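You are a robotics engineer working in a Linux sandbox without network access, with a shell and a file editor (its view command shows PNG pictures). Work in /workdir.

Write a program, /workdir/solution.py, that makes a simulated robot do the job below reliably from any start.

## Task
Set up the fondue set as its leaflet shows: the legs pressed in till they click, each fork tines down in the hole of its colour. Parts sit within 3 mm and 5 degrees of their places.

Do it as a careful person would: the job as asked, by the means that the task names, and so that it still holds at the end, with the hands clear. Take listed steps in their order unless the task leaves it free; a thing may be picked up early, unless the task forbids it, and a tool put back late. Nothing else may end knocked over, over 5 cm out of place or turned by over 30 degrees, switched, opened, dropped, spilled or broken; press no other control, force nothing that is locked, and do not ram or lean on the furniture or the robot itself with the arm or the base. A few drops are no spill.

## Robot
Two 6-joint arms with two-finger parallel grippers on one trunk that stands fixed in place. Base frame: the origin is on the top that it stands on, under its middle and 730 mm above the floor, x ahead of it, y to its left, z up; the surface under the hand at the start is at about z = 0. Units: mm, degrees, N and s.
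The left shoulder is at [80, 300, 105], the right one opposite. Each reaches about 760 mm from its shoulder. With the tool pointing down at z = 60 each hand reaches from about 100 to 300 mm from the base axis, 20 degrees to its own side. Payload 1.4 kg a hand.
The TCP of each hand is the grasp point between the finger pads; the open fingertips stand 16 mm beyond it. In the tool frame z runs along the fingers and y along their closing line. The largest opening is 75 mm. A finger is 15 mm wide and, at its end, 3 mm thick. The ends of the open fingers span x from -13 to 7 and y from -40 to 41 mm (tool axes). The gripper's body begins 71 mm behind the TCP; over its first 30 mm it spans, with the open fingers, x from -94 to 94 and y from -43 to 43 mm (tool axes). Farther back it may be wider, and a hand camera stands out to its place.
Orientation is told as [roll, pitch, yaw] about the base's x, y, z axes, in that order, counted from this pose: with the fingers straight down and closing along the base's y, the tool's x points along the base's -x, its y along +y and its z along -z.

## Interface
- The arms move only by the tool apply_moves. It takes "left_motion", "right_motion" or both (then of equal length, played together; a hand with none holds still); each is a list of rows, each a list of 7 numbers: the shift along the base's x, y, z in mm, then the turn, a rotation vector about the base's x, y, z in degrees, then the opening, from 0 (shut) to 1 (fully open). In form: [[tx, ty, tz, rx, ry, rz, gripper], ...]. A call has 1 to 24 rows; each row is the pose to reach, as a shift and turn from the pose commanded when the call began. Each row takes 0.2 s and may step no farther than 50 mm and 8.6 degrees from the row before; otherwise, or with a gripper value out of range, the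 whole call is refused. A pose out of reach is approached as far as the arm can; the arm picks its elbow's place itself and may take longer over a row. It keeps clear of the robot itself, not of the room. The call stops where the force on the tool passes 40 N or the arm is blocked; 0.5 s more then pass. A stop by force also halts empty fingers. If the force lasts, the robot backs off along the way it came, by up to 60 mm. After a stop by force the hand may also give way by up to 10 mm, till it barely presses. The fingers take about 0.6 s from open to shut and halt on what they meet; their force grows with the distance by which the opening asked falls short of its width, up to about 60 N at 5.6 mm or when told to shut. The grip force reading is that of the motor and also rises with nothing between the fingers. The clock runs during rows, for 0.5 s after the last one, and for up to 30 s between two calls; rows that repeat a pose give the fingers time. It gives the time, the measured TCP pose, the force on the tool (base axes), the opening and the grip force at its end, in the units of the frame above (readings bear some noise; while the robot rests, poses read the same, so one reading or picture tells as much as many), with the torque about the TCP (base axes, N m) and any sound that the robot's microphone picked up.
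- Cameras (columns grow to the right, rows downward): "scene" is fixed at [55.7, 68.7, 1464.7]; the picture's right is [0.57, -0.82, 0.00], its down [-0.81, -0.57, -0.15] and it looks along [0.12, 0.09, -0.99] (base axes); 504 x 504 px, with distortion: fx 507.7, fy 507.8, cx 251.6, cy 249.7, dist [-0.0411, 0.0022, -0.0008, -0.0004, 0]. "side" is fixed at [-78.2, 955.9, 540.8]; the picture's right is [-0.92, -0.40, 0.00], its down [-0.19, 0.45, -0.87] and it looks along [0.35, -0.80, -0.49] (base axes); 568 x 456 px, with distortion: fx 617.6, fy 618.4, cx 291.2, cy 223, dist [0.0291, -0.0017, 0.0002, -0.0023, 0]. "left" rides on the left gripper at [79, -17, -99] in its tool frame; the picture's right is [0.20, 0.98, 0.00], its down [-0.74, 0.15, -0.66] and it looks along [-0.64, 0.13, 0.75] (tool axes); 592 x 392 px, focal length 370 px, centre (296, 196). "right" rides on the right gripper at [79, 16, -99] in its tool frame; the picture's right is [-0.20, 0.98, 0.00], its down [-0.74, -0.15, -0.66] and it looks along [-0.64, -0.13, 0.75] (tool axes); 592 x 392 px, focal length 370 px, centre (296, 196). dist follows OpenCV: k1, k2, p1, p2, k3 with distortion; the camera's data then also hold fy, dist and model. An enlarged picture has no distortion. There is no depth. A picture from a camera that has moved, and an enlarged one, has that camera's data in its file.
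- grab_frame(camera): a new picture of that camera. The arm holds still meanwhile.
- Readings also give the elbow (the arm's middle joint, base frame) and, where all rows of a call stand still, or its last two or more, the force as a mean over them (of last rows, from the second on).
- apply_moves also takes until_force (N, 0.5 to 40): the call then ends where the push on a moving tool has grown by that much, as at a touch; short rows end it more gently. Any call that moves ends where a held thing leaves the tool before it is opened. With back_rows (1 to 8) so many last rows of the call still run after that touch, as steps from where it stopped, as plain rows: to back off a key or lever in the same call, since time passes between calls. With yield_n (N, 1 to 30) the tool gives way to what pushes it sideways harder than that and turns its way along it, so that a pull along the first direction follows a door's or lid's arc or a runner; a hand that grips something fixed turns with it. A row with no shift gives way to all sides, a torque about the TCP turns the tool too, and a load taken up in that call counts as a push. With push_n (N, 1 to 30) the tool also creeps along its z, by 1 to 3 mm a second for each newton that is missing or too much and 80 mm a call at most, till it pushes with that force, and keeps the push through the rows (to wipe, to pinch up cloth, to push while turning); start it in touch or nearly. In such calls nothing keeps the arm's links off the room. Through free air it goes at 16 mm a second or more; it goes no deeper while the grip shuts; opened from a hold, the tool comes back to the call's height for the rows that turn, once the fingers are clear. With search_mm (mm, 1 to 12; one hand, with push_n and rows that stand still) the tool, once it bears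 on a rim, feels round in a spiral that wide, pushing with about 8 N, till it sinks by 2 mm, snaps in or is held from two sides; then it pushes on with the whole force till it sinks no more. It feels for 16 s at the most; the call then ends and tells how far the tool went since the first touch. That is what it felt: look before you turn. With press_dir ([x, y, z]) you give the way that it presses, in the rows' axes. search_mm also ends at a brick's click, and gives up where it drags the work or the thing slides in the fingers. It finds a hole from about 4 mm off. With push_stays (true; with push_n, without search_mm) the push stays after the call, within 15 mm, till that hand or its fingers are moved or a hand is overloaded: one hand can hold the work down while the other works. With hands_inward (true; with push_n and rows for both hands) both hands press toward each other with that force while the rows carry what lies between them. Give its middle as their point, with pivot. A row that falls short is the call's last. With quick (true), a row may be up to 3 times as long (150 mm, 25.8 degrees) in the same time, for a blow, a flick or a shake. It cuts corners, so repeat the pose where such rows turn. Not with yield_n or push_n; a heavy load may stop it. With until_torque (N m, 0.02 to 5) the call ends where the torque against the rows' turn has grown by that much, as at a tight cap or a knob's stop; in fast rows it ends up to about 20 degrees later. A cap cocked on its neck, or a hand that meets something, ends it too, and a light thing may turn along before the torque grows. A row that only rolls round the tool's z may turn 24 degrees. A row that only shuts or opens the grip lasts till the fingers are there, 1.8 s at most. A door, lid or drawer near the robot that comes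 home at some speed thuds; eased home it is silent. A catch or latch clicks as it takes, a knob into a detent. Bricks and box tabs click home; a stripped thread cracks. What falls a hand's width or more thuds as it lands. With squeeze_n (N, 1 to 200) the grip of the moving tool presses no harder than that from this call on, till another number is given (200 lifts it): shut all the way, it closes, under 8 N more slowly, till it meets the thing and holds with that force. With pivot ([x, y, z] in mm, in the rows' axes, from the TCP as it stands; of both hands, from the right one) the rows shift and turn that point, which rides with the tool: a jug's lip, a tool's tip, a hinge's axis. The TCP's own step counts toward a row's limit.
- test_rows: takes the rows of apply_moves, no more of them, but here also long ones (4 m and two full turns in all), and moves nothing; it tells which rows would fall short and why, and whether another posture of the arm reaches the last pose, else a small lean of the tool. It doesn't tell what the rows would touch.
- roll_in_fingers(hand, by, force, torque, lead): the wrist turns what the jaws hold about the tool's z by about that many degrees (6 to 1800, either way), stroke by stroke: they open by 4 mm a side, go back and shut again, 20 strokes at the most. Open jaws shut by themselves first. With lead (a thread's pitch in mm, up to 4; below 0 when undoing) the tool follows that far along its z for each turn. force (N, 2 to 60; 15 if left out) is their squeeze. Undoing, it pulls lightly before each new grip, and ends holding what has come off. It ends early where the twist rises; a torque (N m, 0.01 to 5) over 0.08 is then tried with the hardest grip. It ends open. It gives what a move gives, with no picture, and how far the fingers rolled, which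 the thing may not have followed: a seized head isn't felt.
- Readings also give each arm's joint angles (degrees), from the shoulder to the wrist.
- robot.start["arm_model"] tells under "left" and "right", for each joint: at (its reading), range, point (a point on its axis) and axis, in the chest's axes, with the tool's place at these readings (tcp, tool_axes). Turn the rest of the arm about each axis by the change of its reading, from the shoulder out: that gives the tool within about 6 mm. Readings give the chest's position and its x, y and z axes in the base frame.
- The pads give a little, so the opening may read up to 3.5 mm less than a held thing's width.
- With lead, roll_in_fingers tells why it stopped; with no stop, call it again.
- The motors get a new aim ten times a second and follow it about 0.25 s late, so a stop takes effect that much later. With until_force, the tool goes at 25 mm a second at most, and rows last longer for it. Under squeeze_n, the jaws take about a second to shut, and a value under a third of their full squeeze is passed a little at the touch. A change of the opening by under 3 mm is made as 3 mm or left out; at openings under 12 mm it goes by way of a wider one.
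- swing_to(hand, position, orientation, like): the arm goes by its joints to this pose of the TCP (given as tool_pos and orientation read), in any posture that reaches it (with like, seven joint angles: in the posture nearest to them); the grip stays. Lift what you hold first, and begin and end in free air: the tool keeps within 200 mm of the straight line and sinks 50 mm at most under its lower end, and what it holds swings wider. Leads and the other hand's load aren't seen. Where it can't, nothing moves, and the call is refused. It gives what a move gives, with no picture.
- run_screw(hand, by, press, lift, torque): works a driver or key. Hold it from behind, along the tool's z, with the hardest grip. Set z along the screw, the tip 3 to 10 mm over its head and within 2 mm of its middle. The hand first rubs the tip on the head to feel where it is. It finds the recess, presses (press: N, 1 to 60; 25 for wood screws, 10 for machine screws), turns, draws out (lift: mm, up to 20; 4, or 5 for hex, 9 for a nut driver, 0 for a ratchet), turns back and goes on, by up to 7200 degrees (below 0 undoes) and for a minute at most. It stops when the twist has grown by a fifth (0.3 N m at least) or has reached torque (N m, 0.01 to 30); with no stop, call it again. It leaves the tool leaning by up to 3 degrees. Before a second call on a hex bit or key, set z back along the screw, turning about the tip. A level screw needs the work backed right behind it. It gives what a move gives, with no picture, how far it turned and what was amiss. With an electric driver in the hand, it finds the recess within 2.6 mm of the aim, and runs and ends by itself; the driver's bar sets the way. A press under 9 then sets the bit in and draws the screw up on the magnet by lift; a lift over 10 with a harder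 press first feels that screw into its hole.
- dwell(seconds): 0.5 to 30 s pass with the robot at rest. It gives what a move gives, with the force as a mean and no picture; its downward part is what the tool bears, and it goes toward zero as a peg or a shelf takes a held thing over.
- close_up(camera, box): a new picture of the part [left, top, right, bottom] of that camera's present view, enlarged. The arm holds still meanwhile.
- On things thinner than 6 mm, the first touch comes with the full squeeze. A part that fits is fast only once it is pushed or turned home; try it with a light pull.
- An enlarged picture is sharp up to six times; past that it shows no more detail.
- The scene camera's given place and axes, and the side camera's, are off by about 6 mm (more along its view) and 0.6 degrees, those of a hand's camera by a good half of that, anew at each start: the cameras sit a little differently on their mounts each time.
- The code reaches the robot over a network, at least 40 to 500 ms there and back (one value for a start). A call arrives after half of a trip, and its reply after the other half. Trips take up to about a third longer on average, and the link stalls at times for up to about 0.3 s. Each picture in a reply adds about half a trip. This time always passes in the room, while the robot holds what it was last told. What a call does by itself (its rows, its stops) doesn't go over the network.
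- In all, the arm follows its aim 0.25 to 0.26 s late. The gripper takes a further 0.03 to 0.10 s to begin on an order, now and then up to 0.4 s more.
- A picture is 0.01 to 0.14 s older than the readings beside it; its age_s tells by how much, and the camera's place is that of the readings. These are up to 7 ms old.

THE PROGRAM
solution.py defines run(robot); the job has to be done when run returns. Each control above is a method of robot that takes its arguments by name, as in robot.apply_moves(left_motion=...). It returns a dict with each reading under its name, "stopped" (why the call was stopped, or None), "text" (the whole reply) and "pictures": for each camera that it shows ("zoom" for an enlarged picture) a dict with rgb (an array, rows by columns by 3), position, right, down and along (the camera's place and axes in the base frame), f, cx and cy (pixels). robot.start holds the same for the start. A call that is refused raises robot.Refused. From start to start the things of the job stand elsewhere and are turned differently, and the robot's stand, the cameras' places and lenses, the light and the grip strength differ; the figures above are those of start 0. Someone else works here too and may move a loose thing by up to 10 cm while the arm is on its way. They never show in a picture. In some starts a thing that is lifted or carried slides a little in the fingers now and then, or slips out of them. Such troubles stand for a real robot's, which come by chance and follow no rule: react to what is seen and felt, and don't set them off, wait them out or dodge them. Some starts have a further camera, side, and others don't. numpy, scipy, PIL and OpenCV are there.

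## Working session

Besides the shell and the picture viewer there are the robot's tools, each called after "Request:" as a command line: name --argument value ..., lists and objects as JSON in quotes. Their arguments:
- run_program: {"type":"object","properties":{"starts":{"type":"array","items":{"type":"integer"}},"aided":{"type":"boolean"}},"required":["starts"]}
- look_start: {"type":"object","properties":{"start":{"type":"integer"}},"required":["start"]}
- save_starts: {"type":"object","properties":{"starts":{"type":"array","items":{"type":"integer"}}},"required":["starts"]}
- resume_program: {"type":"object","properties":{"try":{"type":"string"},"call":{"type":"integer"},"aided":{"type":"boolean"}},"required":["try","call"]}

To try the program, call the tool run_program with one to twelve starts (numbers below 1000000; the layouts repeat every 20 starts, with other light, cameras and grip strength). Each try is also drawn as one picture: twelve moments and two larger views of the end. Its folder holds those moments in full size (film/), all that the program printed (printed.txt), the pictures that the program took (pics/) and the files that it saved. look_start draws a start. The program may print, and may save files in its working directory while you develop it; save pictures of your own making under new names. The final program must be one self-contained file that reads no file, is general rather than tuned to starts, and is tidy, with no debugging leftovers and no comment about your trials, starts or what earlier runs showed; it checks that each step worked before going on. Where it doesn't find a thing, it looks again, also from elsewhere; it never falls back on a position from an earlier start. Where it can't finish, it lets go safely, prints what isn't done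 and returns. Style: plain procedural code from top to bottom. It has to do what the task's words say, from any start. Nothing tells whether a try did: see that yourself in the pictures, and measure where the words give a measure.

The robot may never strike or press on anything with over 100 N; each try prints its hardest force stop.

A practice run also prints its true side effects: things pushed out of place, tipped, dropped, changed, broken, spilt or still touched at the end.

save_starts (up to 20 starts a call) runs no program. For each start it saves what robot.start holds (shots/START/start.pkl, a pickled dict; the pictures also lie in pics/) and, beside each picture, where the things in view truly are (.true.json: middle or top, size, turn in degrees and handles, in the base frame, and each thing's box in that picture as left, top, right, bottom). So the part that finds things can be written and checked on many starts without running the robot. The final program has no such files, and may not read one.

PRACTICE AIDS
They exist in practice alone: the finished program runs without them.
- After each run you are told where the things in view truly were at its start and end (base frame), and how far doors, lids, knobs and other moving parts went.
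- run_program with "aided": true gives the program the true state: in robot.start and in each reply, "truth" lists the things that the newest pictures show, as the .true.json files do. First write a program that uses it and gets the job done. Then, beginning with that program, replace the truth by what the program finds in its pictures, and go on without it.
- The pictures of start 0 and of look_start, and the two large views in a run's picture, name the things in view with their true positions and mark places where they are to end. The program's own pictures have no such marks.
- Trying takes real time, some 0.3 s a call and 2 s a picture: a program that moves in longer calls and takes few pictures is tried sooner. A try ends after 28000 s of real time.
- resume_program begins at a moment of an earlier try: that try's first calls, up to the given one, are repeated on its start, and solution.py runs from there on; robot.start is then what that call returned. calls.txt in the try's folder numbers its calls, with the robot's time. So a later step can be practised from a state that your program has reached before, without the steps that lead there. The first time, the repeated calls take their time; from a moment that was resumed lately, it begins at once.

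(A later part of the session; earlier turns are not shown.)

Request:
run_program --starts '[144,146,149,150,151,152,153]'

```text
start 144: the program ran to its end; ended at 1109 s after 382 calls; force stops 0; side effects: none; picture: runs/034_start144/film.png
truly, at the start (base frame, mm): burner cup middle [213.0, 187.0, 24.0], turned 11.0 degrees; fuel tin middle [92.0, 120.0, 15.0], turned -127.0 degrees; burner lid middle [244.0, 304.0, 25.0], turned 79.0 degrees; pot ring middle [425.0, 45.0, 16.0], turned -90.0 degrees; fondue pot middle [306.0, 531.0, 41.0], turned 58.0 degrees; fondue fork middle [261.0, 31.0, 27.0], turned -90.0 degrees; fondue fork middle [261.0, 115.0, 27.0], turned -90.0 degrees; fondue fork middle [261.0, -11.0, 27.0], turned -90.0 degrees; fondue fork middle [261.0, 73.0, 27.0], turned -90.0 degrees; stand leg middle [185.0, 580.0, 60.0], turned -90.0 degrees; stand leg middle [185.0, 530.0, 60.0], turned -90.0 degrees; stand leg middle [185.0, 480.0, 60.0], turned -90.0 degrees; fondue base middle [384.0, 290.0, 45.0], turned -90.0 degrees; grey work board middle [320.0, 290.0, 16.0], turned -90.0 degrees; teal t-shirt middle [338.0, -161.0, 32.0], its own corners (two of the hem, then the upper outer ends) [[259.0, -165.0, 1.0], [331.0, -157.0, 1.0], [387.0, -259.0, 1.0], [283.0, -84.0, 1.0]], the middle of its top edge [422.0, -183.0, 5.0], 20% lying open; fondue set leaflet middle [595.0, 290.0, 133.0], turned -90.0 degrees
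truly, at the end (base frame, mm): burner cup middle [379.0, 315.0, 42.0], turned 46.0 degrees; fuel tin middle [31.0, 153.0, 15.0], turned -125.0 degrees; burner lid middle [244.0, 304.0, 25.0], turned 79.0 degrees; pot ring middle [425.0, 45.0, 16.0], turned -90.0 degrees; fondue pot middle [306.0, 531.0, 41.0], turned 58.0 degrees; fondue fork middle [261.0, 31.0, 27.0], turned -90.0 degrees; fondue fork middle [261.0, 115.0, 27.0], turned -90.0 degrees; fondue fork middle [261.0, -11.0, 27.0], turned -90.0 degrees; fondue fork middle [261.0, 73.0, 27.0], turned -90.0 degrees; stand leg middle [185.0, 580.0, 60.0], turned -90.0 degrees; stand leg middle [185.0, 530.0, 60.0], turned -90.0 degrees; stand leg middle [185.0, 480.0, 60.0], turned -90.0 degrees; grey work board middle [320.0, 290.0, 16.0], turned -90.0 degrees; fondue base middle [384.0, 290.0, 45.0], turned -90.0 degrees; teal t-shirt middle [338.0, -161.0, 32.0], its own corners (two of the hem, then the upper outer ends) [[259.0, -165.0, 1.0], [331.0, -157.0, 1.0], [387.0, -259.0, 1.0], [283.0, -84.0, 1.0]], the middle of its top edge [422.0, -183.0, 5.0], 20% lying open; fondue set leaflet middle [595.0, 290.0, 133.0], turned -90.0 degrees
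Stopped: the tin couldn't be set in its place. Not done: tin, lid, leg 1, leg 2, leg 3, ring, pot, red fork, yellow fork, green fork, blue fork.

start 146: the program ran to its end; ended at 1313 s after 760 calls; force stops 0; side effects: none; picture: runs/034_start146/film.png
truly, at the start (base frame, mm): burner cup middle [285.0, 364.0, 24.0], turned 33.0 degrees; fuel tin middle [177.0, 161.0, 15.0], turned 54.0 degrees; burner lid middle [278.0, 265.0, 25.0], turned 146.0 degrees; pot ring middle [475.0, -5.0, 16.0], turned -90.0 degrees; fondue pot middle [415.0, 465.0, 41.0], turned 0.0 degrees; fondue fork middle [311.0, -19.0, 27.0], turned -90.0 degrees; fondue fork middle [311.0, 65.0, 27.0], turned -90.0 degrees; fondue fork middle [311.0, -61.0, 27.0], turned -90.0 degrees; fondue fork middle [311.0, 23.0, 27.0], turned -90.0 degrees; stand leg middle [235.0, 530.0, 60.0], turned -90.0 degrees; stand leg middle [235.0, 480.0, 60.0], turned -90.0 degrees; stand leg middle [235.0, 430.0, 60.0], turned -90.0 degrees; fondue base middle [434.0, 240.0, 45.0], turned -90.0 degrees; teal t-shirt middle [388.0, -211.0, 32.0], its own corners (two of the hem, then the upper outer ends) [[309.0, -215.0, 1.0], [381.0, -207.0, 1.0], [437.0, -309.0, 1.0], [333.0, -134.0, 1.0]], the middle of its top edge [472.0, -233.0, 5.0], 20% lying open; grey work board middle [370.0, 240.0, 16.0], turned -90.0 degrees; fondue set leaflet middle [645.0, 240.0, 133.0], turned -90.0 degrees
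truly, at the end (base frame, mm): burner cup middle [430.0, 265.0, 42.0], turned 14.0 degrees; fuel tin middle [431.0, 264.0, 47.0], turned 96.0 degrees; burner lid middle [430.0, 266.0, 64.0], turned 145.0 degrees; pot ring middle [430.0, 264.0, 116.0], turned -52.0 degrees; fondue pot middle [429.0, 266.0, 146.0], turned -89.0 degrees; fondue fork middle [487.0, 149.0, 121.0], turned 86.0 degrees; fondue fork middle [451.0, 149.0, 121.0], turned 90.0 degrees; fondue fork middle [414.0, 149.0, 121.0], turned 87.0 degrees; fondue fork middle [378.0, 149.0, 121.0], turned 95.0 degrees; stand leg middle [401.0, 215.0, 76.0], turned -153.0 degrees; stand leg middle [401.0, 315.0, 76.0], turned -138.0 degrees; stand leg middle [488.0, 265.0, 76.0], turned -130.0 degrees; grey work board middle [370.0, 240.0, 16.0], turned -90.0 degrees; teal t-shirt middle [388.0, -211.0, 32.0], its own corners (two of the hem, then the upper outer ends) [[309.0, -215.0, 1.0], [381.0, -207.0, 1.0], [437.0, -309.0, 1.0], [333.0, -134.0, 1.0]], the middle of its top edge [472.0, -233.0, 5.0], 20% lying open; fondue base middle [434.0, 240.0, 45.0], turned -90.0 degrees; fondue set leaflet middle [645.0, 240.0, 133.0], turned -90.0 degrees
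ring: the ring is no longer where it was
The fondue set is set up.

start 149: the program ran to its end; ended at 1841 s after 883 calls; force stops 0; side effects: none; picture: runs/034_start149/film.png
truly, at the start (base frame, mm): burner cup middle [211.0, 375.0, 24.0], turned -49.0 degrees; fuel tin middle [220.0, 295.0, 25.0], turned -90.0 degrees; burner lid middle [194.0, 174.0, 25.0], turned -22.0 degrees; pot ring middle [425.0, 45.0, 16.0], turned -90.0 degrees; fondue pot middle [365.0, 515.0, 41.0], turned 0.0 degrees; fondue fork middle [261.0, 31.0, 27.0], turned -90.0 degrees; fondue fork middle [261.0, 115.0, 27.0], turned -90.0 degrees; fondue fork middle [261.0, -11.0, 27.0], turned -90.0 degrees; fondue fork middle [261.0, 73.0, 27.0], turned -90.0 degrees; stand leg middle [185.0, 580.0, 60.0], turned -90.0 degrees; stand leg middle [185.0, 530.0, 60.0], turned -90.0 degrees; stand leg middle [185.0, 480.0, 60.0], turned -90.0 degrees; fondue base middle [384.0, 290.0, 45.0], turned -90.0 degrees; grey work board middle [320.0, 290.0, 16.0], turned -90.0 degrees; teal t-shirt middle [338.0, -161.0, 32.0], its own corners (two of the hem, then the upper outer ends) [[259.0, -165.0, 1.0], [331.0, -157.0, 1.0], [387.0, -259.0, 1.0], [283.0, -84.0, 1.0]], the middle of its top edge [422.0, -183.0, 5.0], 20% lying open; fondue set leaflet middle [595.0, 290.0, 133.0], turned -90.0 degrees
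truly, at the end (base frame, mm): burner cup middle [380.0, 315.0, 42.0], turned -76.0 degrees; fuel tin middle [382.0, 315.0, 47.0], turned -103.0 degrees; burner lid middle [381.0, 315.0, 64.0], turned 14.0 degrees; pot ring middle [380.0, 316.0, 116.0], turned -54.0 degrees; fondue pot middle [380.0, 315.0, 146.0], turned -89.0 degrees; fondue fork middle [437.0, 199.0, 121.0], turned 92.0 degrees; fondue fork middle [400.0, 199.0, 121.0], turned 92.0 degrees; fondue fork middle [364.0, 199.0, 121.0], turned 91.0 degrees; fondue fork middle [328.0, 199.0, 121.0], turned 94.0 degrees; stand leg middle [351.0, 365.0, 76.0], turned -147.0 degrees; stand leg middle [438.0, 315.0, 76.0], turned -64.0 degrees; stand leg middle [351.0, 265.0, 76.0], turned -157.0 degrees; grey work board middle [320.0, 290.0, 16.0], turned -90.0 degrees; fondue base middle [384.0, 290.0, 45.0], turned -90.0 degrees; teal t-shirt middle [338.0, -161.0, 32.0], its own corners (two of the hem, then the upper outer ends) [[259.0, -165.0, 1.0], [331.0, -157.0, 1.0], [387.0, -259.0, 1.0], [283.0, -84.0, 1.0]], the middle of its top edge [422.0, -183.0, 5.0], 20% lying open; fondue set leaflet middle [595.0, 290.0, 133.0], turned -90.0 degrees
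tin: the tin slipped out of the fingers
The fondue set is set up.

start 150: the program ran to its end; ended at 1486 s after 790 calls; force stops 0; side effects: none; picture: runs/034_start150/film.png
truly, at the start (base frame, mm): burner cup middle [125.0, 181.0, 14.0], turned 30.0 degrees; fuel tin middle [233.0, 321.0, 25.0], turned -175.0 degrees; burner lid middle [216.0, 187.0, 25.0], turned -23.0 degrees; pot ring middle [425.0, 45.0, 16.0], turned -90.0 degrees; fondue pot middle [395.0, 545.0, 41.0], turned 167.0 degrees; fondue fork middle [261.0, 31.0, 27.0], turned -90.0 degrees; fondue fork middle [261.0, 115.0, 27.0], turned -90.0 degrees; fondue fork middle [261.0, -11.0, 27.0], turned -90.0 degrees; fondue fork middle [261.0, 73.0, 27.0], turned -90.0 degrees; stand leg middle [185.0, 580.0, 60.0], turned -90.0 degrees; stand leg middle [185.0, 530.0, 60.0], turned -90.0 degrees; stand leg middle [185.0, 480.0, 60.0], turned -90.0 degrees; fondue base middle [384.0, 290.0, 45.0], turned -90.0 degrees; grey work board middle [320.0, 290.0, 16.0], turned -90.0 degrees; teal t-shirt middle [338.0, -161.0, 32.0], its own corners (two of the hem, then the upper outer ends) [[259.0, -165.0, 1.0], [331.0, -157.0, 1.0], [387.0, -259.0, 1.0], [283.0, -84.0, 1.0]], the middle of its top edge [422.0, -183.0, 5.0], 20% lying open; fondue set leaflet middle [598.0, 275.0, 133.0], turned -90.0 degrees
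truly, at the end (base frame, mm): burner cup middle [380.0, 316.0, 42.0], turned 71.0 degrees; fuel tin middle [379.0, 318.0, 47.0], turned 169.0 degrees; burner lid middle [381.0, 317.0, 64.0], turned 15.0 degrees; pot ring middle [380.0, 316.0, 116.0], turned -54.0 degrees; fondue pot middle [380.0, 314.0, 146.0], turned 91.0 degrees; fondue fork middle [436.0, 199.0, 121.0], turned 88.0 degrees; fondue fork middle [400.0, 198.0, 121.0], turned 92.0 degrees; fondue fork middle [364.0, 198.0, 121.0], turned 90.0 degrees; fondue fork middle [328.0, 198.0, 121.0], turned 87.0 degrees; stand leg middle [351.0, 265.0, 76.0], turned -161.0 degrees; stand leg middle [351.0, 365.0, 76.0], turned -141.0 degrees; stand leg middle [438.0, 315.0, 76.0], turned -144.0 degrees; grey work board middle [320.0, 290.0, 16.0], turned -90.0 degrees; fondue base middle [384.0, 290.0, 45.0], turned -90.0 degrees; teal t-shirt middle [338.0, -161.0, 32.0], its own corners (two of the hem, then the upper outer ends) [[259.0, -165.0, 1.0], [331.0, -157.0, 1.0], [387.0, -259.0, 1.0], [283.0, -84.0, 1.0]], the middle of its top edge [422.0, -183.0, 5.0], 20% lying open; fondue set leaflet middle [598.0, 275.0, 133.0], turned -90.0 degrees
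tin: the fingers didn't shut on the tin
The fondue set is set up.

start 151: the program ran to its end; ended at 1448 s after 791 calls; force stops 0; side effects: none; picture: runs/034_start151/film.png
truly, at the start (base frame, mm): burner cup middle [296.0, -36.0, 24.0], turned -169.0 degrees; fuel tin middle [157.0, -262.0, 15.0], turned -141.0 degrees; burner lid middle [300.0, -129.0, 25.0], turned 101.0 degrees; pot ring middle [514.0, -444.0, 16.0], turned 85.0 degrees; fondue pot middle [346.0, 127.0, 41.0], turned -9.0 degrees; fondue fork middle [311.0, -419.0, 27.0], turned -90.0 degrees; fondue fork middle [311.0, -335.0, 27.0], turned -90.0 degrees; fondue fork middle [311.0, -461.0, 27.0], turned -90.0 degrees; fondue fork middle [311.0, -377.0, 27.0], turned -90.0 degrees; stand leg middle [235.0, 130.0, 60.0], turned -90.0 degrees; stand leg middle [235.0, 80.0, 60.0], turned -90.0 degrees; stand leg middle [235.0, 30.0, 60.0], turned -90.0 degrees; red napkin middle [365.0, 348.0, 17.0], its own corners [[344.0, 452.0, 1.0], [272.0, 335.0, 5.0], [356.0, 204.0, 26.0], [467.0, 404.0, 1.0]], 35% lying open; fondue base middle [434.0, -160.0, 45.0], turned -90.0 degrees; grey work board middle [370.0, -160.0, 16.0], turned -90.0 degrees; lid middle [665.0, 260.0, 167.0], turned -90.0 degrees
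truly, at the end (base frame, mm): burner cup middle [430.0, -135.0, 42.0], turned 172.0 degrees; fuel tin middle [430.0, -136.0, 47.0], turned -175.0 degrees; burner lid middle [431.0, -135.0, 64.0], turned 90.0 degrees; pot ring middle [430.0, -136.0, 116.0], turned 122.0 degrees; fondue pot middle [431.0, -137.0, 146.0], turned -90.0 degrees; fondue fork middle [487.0, -252.0, 121.0], turned 93.0 degrees; fondue fork middle [450.0, -253.0, 121.0], turned 89.0 degrees; fondue fork middle [415.0, -253.0, 121.0], turned 87.0 degrees; fondue fork middle [378.0, -253.0, 121.0], turned 90.0 degrees; stand leg middle [401.0, -185.0, 76.0], turned -143.0 degrees; stand leg middle [401.0, -85.0, 76.0], turned -122.0 degrees; stand leg middle [488.0, -135.0, 76.0], turned -137.0 degrees; red napkin middle [365.0, 348.0, 17.0], its own corners [[344.0, 452.0, 1.0], [272.0, 335.0, 5.0], [356.0, 204.0, 26.0], [467.0, 404.0, 1.0]], 35% lying open; grey work board middle [370.0, -160.0, 16.0], turned -90.0 degrees; fondue base middle [434.0, -160.0, 45.0], turned -90.0 degrees; teal t-shirt middle [388.0, -611.0, 32.0], its own corners (two of the hem, then the upper outer ends) [[309.0, -615.0, 1.0], [381.0, -607.0, 1.0], [437.0, -709.0, 1.0], [333.0, -534.0, 1.0]], the middle of its top edge [472.0, -633.0, 5.0], 20% lying open
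yellow fork: the yellow fork doesn't go down
The fondue set is set up.

start 152: the program ran to its end; ended at 1356 s after 808 calls; force stops 0; side effects: none; picture: runs/034_start152/film.png
truly, at the start (base frame, mm): burner cup middle [236.0, 355.0, 24.0], turned -147.0 degrees; fuel tin middle [101.0, 129.0, 15.0], turned 45.0 degrees; burner lid middle [244.0, 262.0, 25.0], turned 0.0 degrees; pot ring middle [425.0, 45.0, 16.0], turned -90.0 degrees; fondue pot middle [354.0, 544.0, 41.0], turned -167.0 degrees; fondue fork middle [261.0, 31.0, 27.0], turned -90.0 degrees; fondue fork middle [261.0, 115.0, 27.0], turned -90.0 degrees; fondue fork middle [261.0, -11.0, 27.0], turned -90.0 degrees; fondue fork middle [261.0, 73.0, 27.0], turned -90.0 degrees; stand leg middle [185.0, 580.0, 60.0], turned -90.0 degrees; stand leg middle [185.0, 530.0, 60.0], turned -90.0 degrees; stand leg middle [185.0, 480.0, 60.0], turned -90.0 degrees; fondue base middle [384.0, 290.0, 45.0], turned -90.0 degrees; grey work board middle [320.0, 290.0, 16.0], turned -90.0 degrees; teal t-shirt middle [338.0, -161.0, 32.0], its own corners (two of the hem, then the upper outer ends) [[259.0, -165.0, 1.0], [331.0, -157.0, 1.0], [387.0, -259.0, 1.0], [283.0, -84.0, 1.0]], the middle of its top edge [422.0, -183.0, 5.0], 20% lying open; fondue set leaflet middle [595.0, 290.0, 133.0], turned -90.0 degrees
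truly, at the end (base frame, mm): burner cup middle [379.0, 314.0, 42.0], turned -169.0 degrees; fuel tin middle [380.0, 316.0, 47.0], turned 128.0 degrees; burner lid middle [380.0, 315.0, 64.0], turned 10.0 degrees; pot ring middle [379.0, 314.0, 116.0], turned -45.0 degrees; fondue pot middle [380.0, 314.0, 146.0], turned 91.0 degrees; fondue fork middle [437.0, 198.0, 121.0], turned 88.0 degrees; fondue fork middle [401.0, 197.0, 121.0], turned 85.0 degrees; fondue fork middle [364.0, 198.0, 121.0], turned 90.0 degrees; fondue fork middle [328.0, 197.0, 121.0], turned 88.0 degrees; stand leg middle [351.0, 265.0, 76.0], turned -167.0 degrees; stand leg middle [351.0, 365.0, 76.0], turned -144.0 degrees; stand leg middle [438.0, 315.0, 76.0], turned -153.0 degrees; grey work board middle [320.0, 290.0, 16.0], turned -90.0 degrees; fondue base middle [384.0, 290.0, 45.0], turned -90.0 degrees; teal t-shirt middle [338.0, -161.0, 32.0], its own corners (two of the hem, then the upper outer ends) [[259.0, -165.0, 1.0], [331.0, -157.0, 1.0], [387.0, -259.0, 1.0], [283.0, -84.0, 1.0]], the middle of its top edge [422.0, -183.0, 5.0], 20% lying open; fondue set leaflet middle [595.0, 290.0, 133.0], turned -90.0 degrees
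ring: the ring is no longer where it was
The fondue set is set up.

start 153: the program ran to its end; ended at 1425 s after 761 calls; force stops 0; side effects: none; picture: runs/034_start153/film.png
truly, at the start (base frame, mm): burner cup middle [283.0, 273.0, 24.0], turned 85.0 degrees; fuel tin middle [159.0, 128.0, 15.0], turned -11.0 degrees; burner lid middle [258.0, 163.0, 25.0], turned 61.0 degrees; pot ring middle [475.0, -5.0, 16.0], turned -90.0 degrees; fondue pot middle [395.0, 503.0, 41.0], turned 75.0 degrees; fondue fork middle [311.0, -19.0, 27.0], turned -90.0 degrees; fondue fork middle [311.0, 65.0, 27.0], turned -90.0 degrees; fondue fork middle [311.0, -61.0, 27.0], turned -90.0 degrees; fondue fork middle [311.0, 23.0, 27.0], turned -90.0 degrees; stand leg middle [235.0, 530.0, 60.0], turned -90.0 degrees; stand leg middle [235.0, 480.0, 60.0], turned -90.0 degrees; stand leg middle [235.0, 430.0, 60.0], turned -90.0 degrees; teal t-shirt middle [388.0, -211.0, 32.0], its own corners (two of the hem, then the upper outer ends) [[309.0, -215.0, 1.0], [381.0, -207.0, 1.0], [437.0, -309.0, 1.0], [333.0, -134.0, 1.0]], the middle of its top edge [472.0, -233.0, 5.0], 20% lying open; fondue base middle [434.0, 240.0, 45.0], turned -90.0 degrees; grey work board middle [370.0, 240.0, 16.0], turned -90.0 degrees; fondue set leaflet middle [645.0, 240.0, 133.0], turned -90.0 degrees
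truly, at the end (base frame, mm): burner cup middle [429.0, 265.0, 42.0], turned 86.0 degrees; fuel tin middle [430.0, 266.0, 47.0], turned 40.0 degrees; burner lid middle [430.0, 266.0, 64.0], turned 85.0 degrees; pot ring middle [429.0, 264.0, 116.0], turned -58.0 degrees; fondue pot middle [429.0, 266.0, 146.0], turned 87.0 degrees; fondue fork middle [487.0, 149.0, 121.0], turned 89.0 degrees; fondue fork middle [451.0, 149.0, 121.0], turned 90.0 degrees; fondue fork middle [414.0, 149.0, 121.0], turned 88.0 degrees; fondue fork middle [378.0, 149.0, 121.0], turned 88.0 degrees; stand leg middle [401.0, 215.0, 76.0], turned -153.0 degrees; stand leg middle [401.0, 315.0, 76.0], turned -132.0 degrees; stand leg middle [488.0, 265.0, 76.0], turned -121.0 degrees; teal t-shirt middle [388.0, -211.0, 32.0], its own corners (two of the hem, then the upper outer ends) [[309.0, -215.0, 1.0], [381.0, -207.0, 1.0], [437.0, -309.0, 1.0], [333.0, -134.0, 1.0]], the middle of its top edge [472.0, -233.0, 5.0], 20% lying open; grey work board middle [370.0, 240.0, 16.0], turned -90.0 degrees; fondue base middle [434.0, 240.0, 45.0], turned -90.0 degrees; fondue set leaflet middle [645.0, 240.0, 133.0], turned -90.0 degrees
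The fondue set is set up.
```

```bash
cd /workdir && ls && wc -l src/*.py && ls runs | tail -10 && cat runs/034_start144/printed.txt && cat runs/034_start144/calls.txt | head -60
```

```text
__pycache__
ba1.pkl
ba1.py
cal1.pkl
cal1.py
cal2.py
cal3.py
cal4.pkl
cal4.py
cal5.py
cal6.py
chk.py
cock_hook.txt
dims.py
dims1.py
drop_hook.txt
e1.py
e2.py
e3.py
e4.py
ed.py
fin.sh
final_v1.py
final_v2.py
fk.py
fk2.py
fk3.py
fk_search.py
forks.npy
fr.py
g1.py
geo.py
jb.py
kin.py
lay.py
lg.py
mk.sh
mont.py
mv.py
nt.sh
p1.py
p2.py
ph.py
pics
pm.py
probe_lib.py
pt.py
res.py
rl.py
runs
shots
show.py
sl1.pkl
sl1.py
sl2.pkl
sl2.py
sl3.py
sl4.py
sl5.py
slides.py
sol_drop.py
solution.py
sp.py
src
src_bak1
src_bak2
src_bak3
src_bak4
src_bak5
src_bak6
src_bak7
src_bak8
src_bak9
start0
stop_hook.txt
t1.py
t10.py
t11.py
t12.py
t13.py
t14.py
t15.py
t16.py
t17.py
t18.py
t19.py
t19.sh
t2.py
t20.py
t21.py
t22.py
t23.py
t24.py
t25.py
t26.py
t27.py
t28.py
t29.py
t3.py
t30.py
t31.py
t32.py
t33.py
t34.py
t4.py
t40.py
t5.py
t6.py
t7.py
t8.py
t9.py
tr.py
v
vis.npy
  301 src/a_core.py
  257 src/b_vision.py
  143 src/c_parts.py
  208 src/d_plan.py
  251 src/e_look.py
  229 src/f_find.py
  254 src/g_steps.py
  104 src/h_job.py
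   45 src/z_dev.py
 1792 total
033_start145
033_start147
033_start148
034_start144
034_start146
034_start149
034_start150
034_start151
034_start152
034_start153
Stopped: the tin couldn't be set in its place. Not done: tin, lid, leg 1, leg 2, leg 3, ring, pot, red fork, yellow fork, green fork, blue fork.
1 5.5 s apply_moves
2 11.0 s apply_moves
3 11.3 s close_up
4 11.6 s close_up
5 12.0 s close_up
6 12.4 s close_up
7 12.7 s close_up
8 13.1 s close_up
9 13.4 s close_up
10 13.8 s close_up
11 14.2 s close_up
12 14.5 s close_up
13 50.0 s apply_moves
14 54.8 s apply_moves
15 56.0 s dwell
16 56.2 s grab_frame
17 62.5 s apply_moves
18 63.7 s dwell
19 63.9 s grab_frame
20 68.0 s apply_moves
21 69.2 s dwell
22 69.5 s grab_frame
23 76.0 s apply_moves
24 81.1 s apply_moves
25 82.3 s dwell
26 82.6 s grab_frame
27 88.7 s apply_moves
28 91.0 s apply_moves
29 95.6 s apply_moves
30 97.7 s apply_moves
31 98.9 s dwell
32 99.1 s grab_frame
33 105.8 s apply_moves
34 107.1 s apply_moves
35 108.3 s dwell
36 108.6 s grab_frame
37 115.1 s apply_moves
38 120.7 s apply_moves
39 122.0 s apply_moves
40 123.2 s dwell
41 123.5 s grab_frame
42 126.5 s apply_moves
43 127.8 s dwell
44 128.0 s grab_frame
45 134.2 s apply_moves
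46 138.9 s apply_moves
47 140.1 s dwell
48 140.4 s grab_frame
49 144.6 s apply_moves
50 145.8 s dwell
51 146.0 s grab_frame
52 149.6 s apply_moves
53 150.8 s dwell
54 151.1 s grab_frame
55 153.7 s apply_moves
56 154.9 s dwell
57 155.2 s grab_frame
58 159.8 s apply_moves
59 161.0 s dwell
60 161.2 s grab_frame
```

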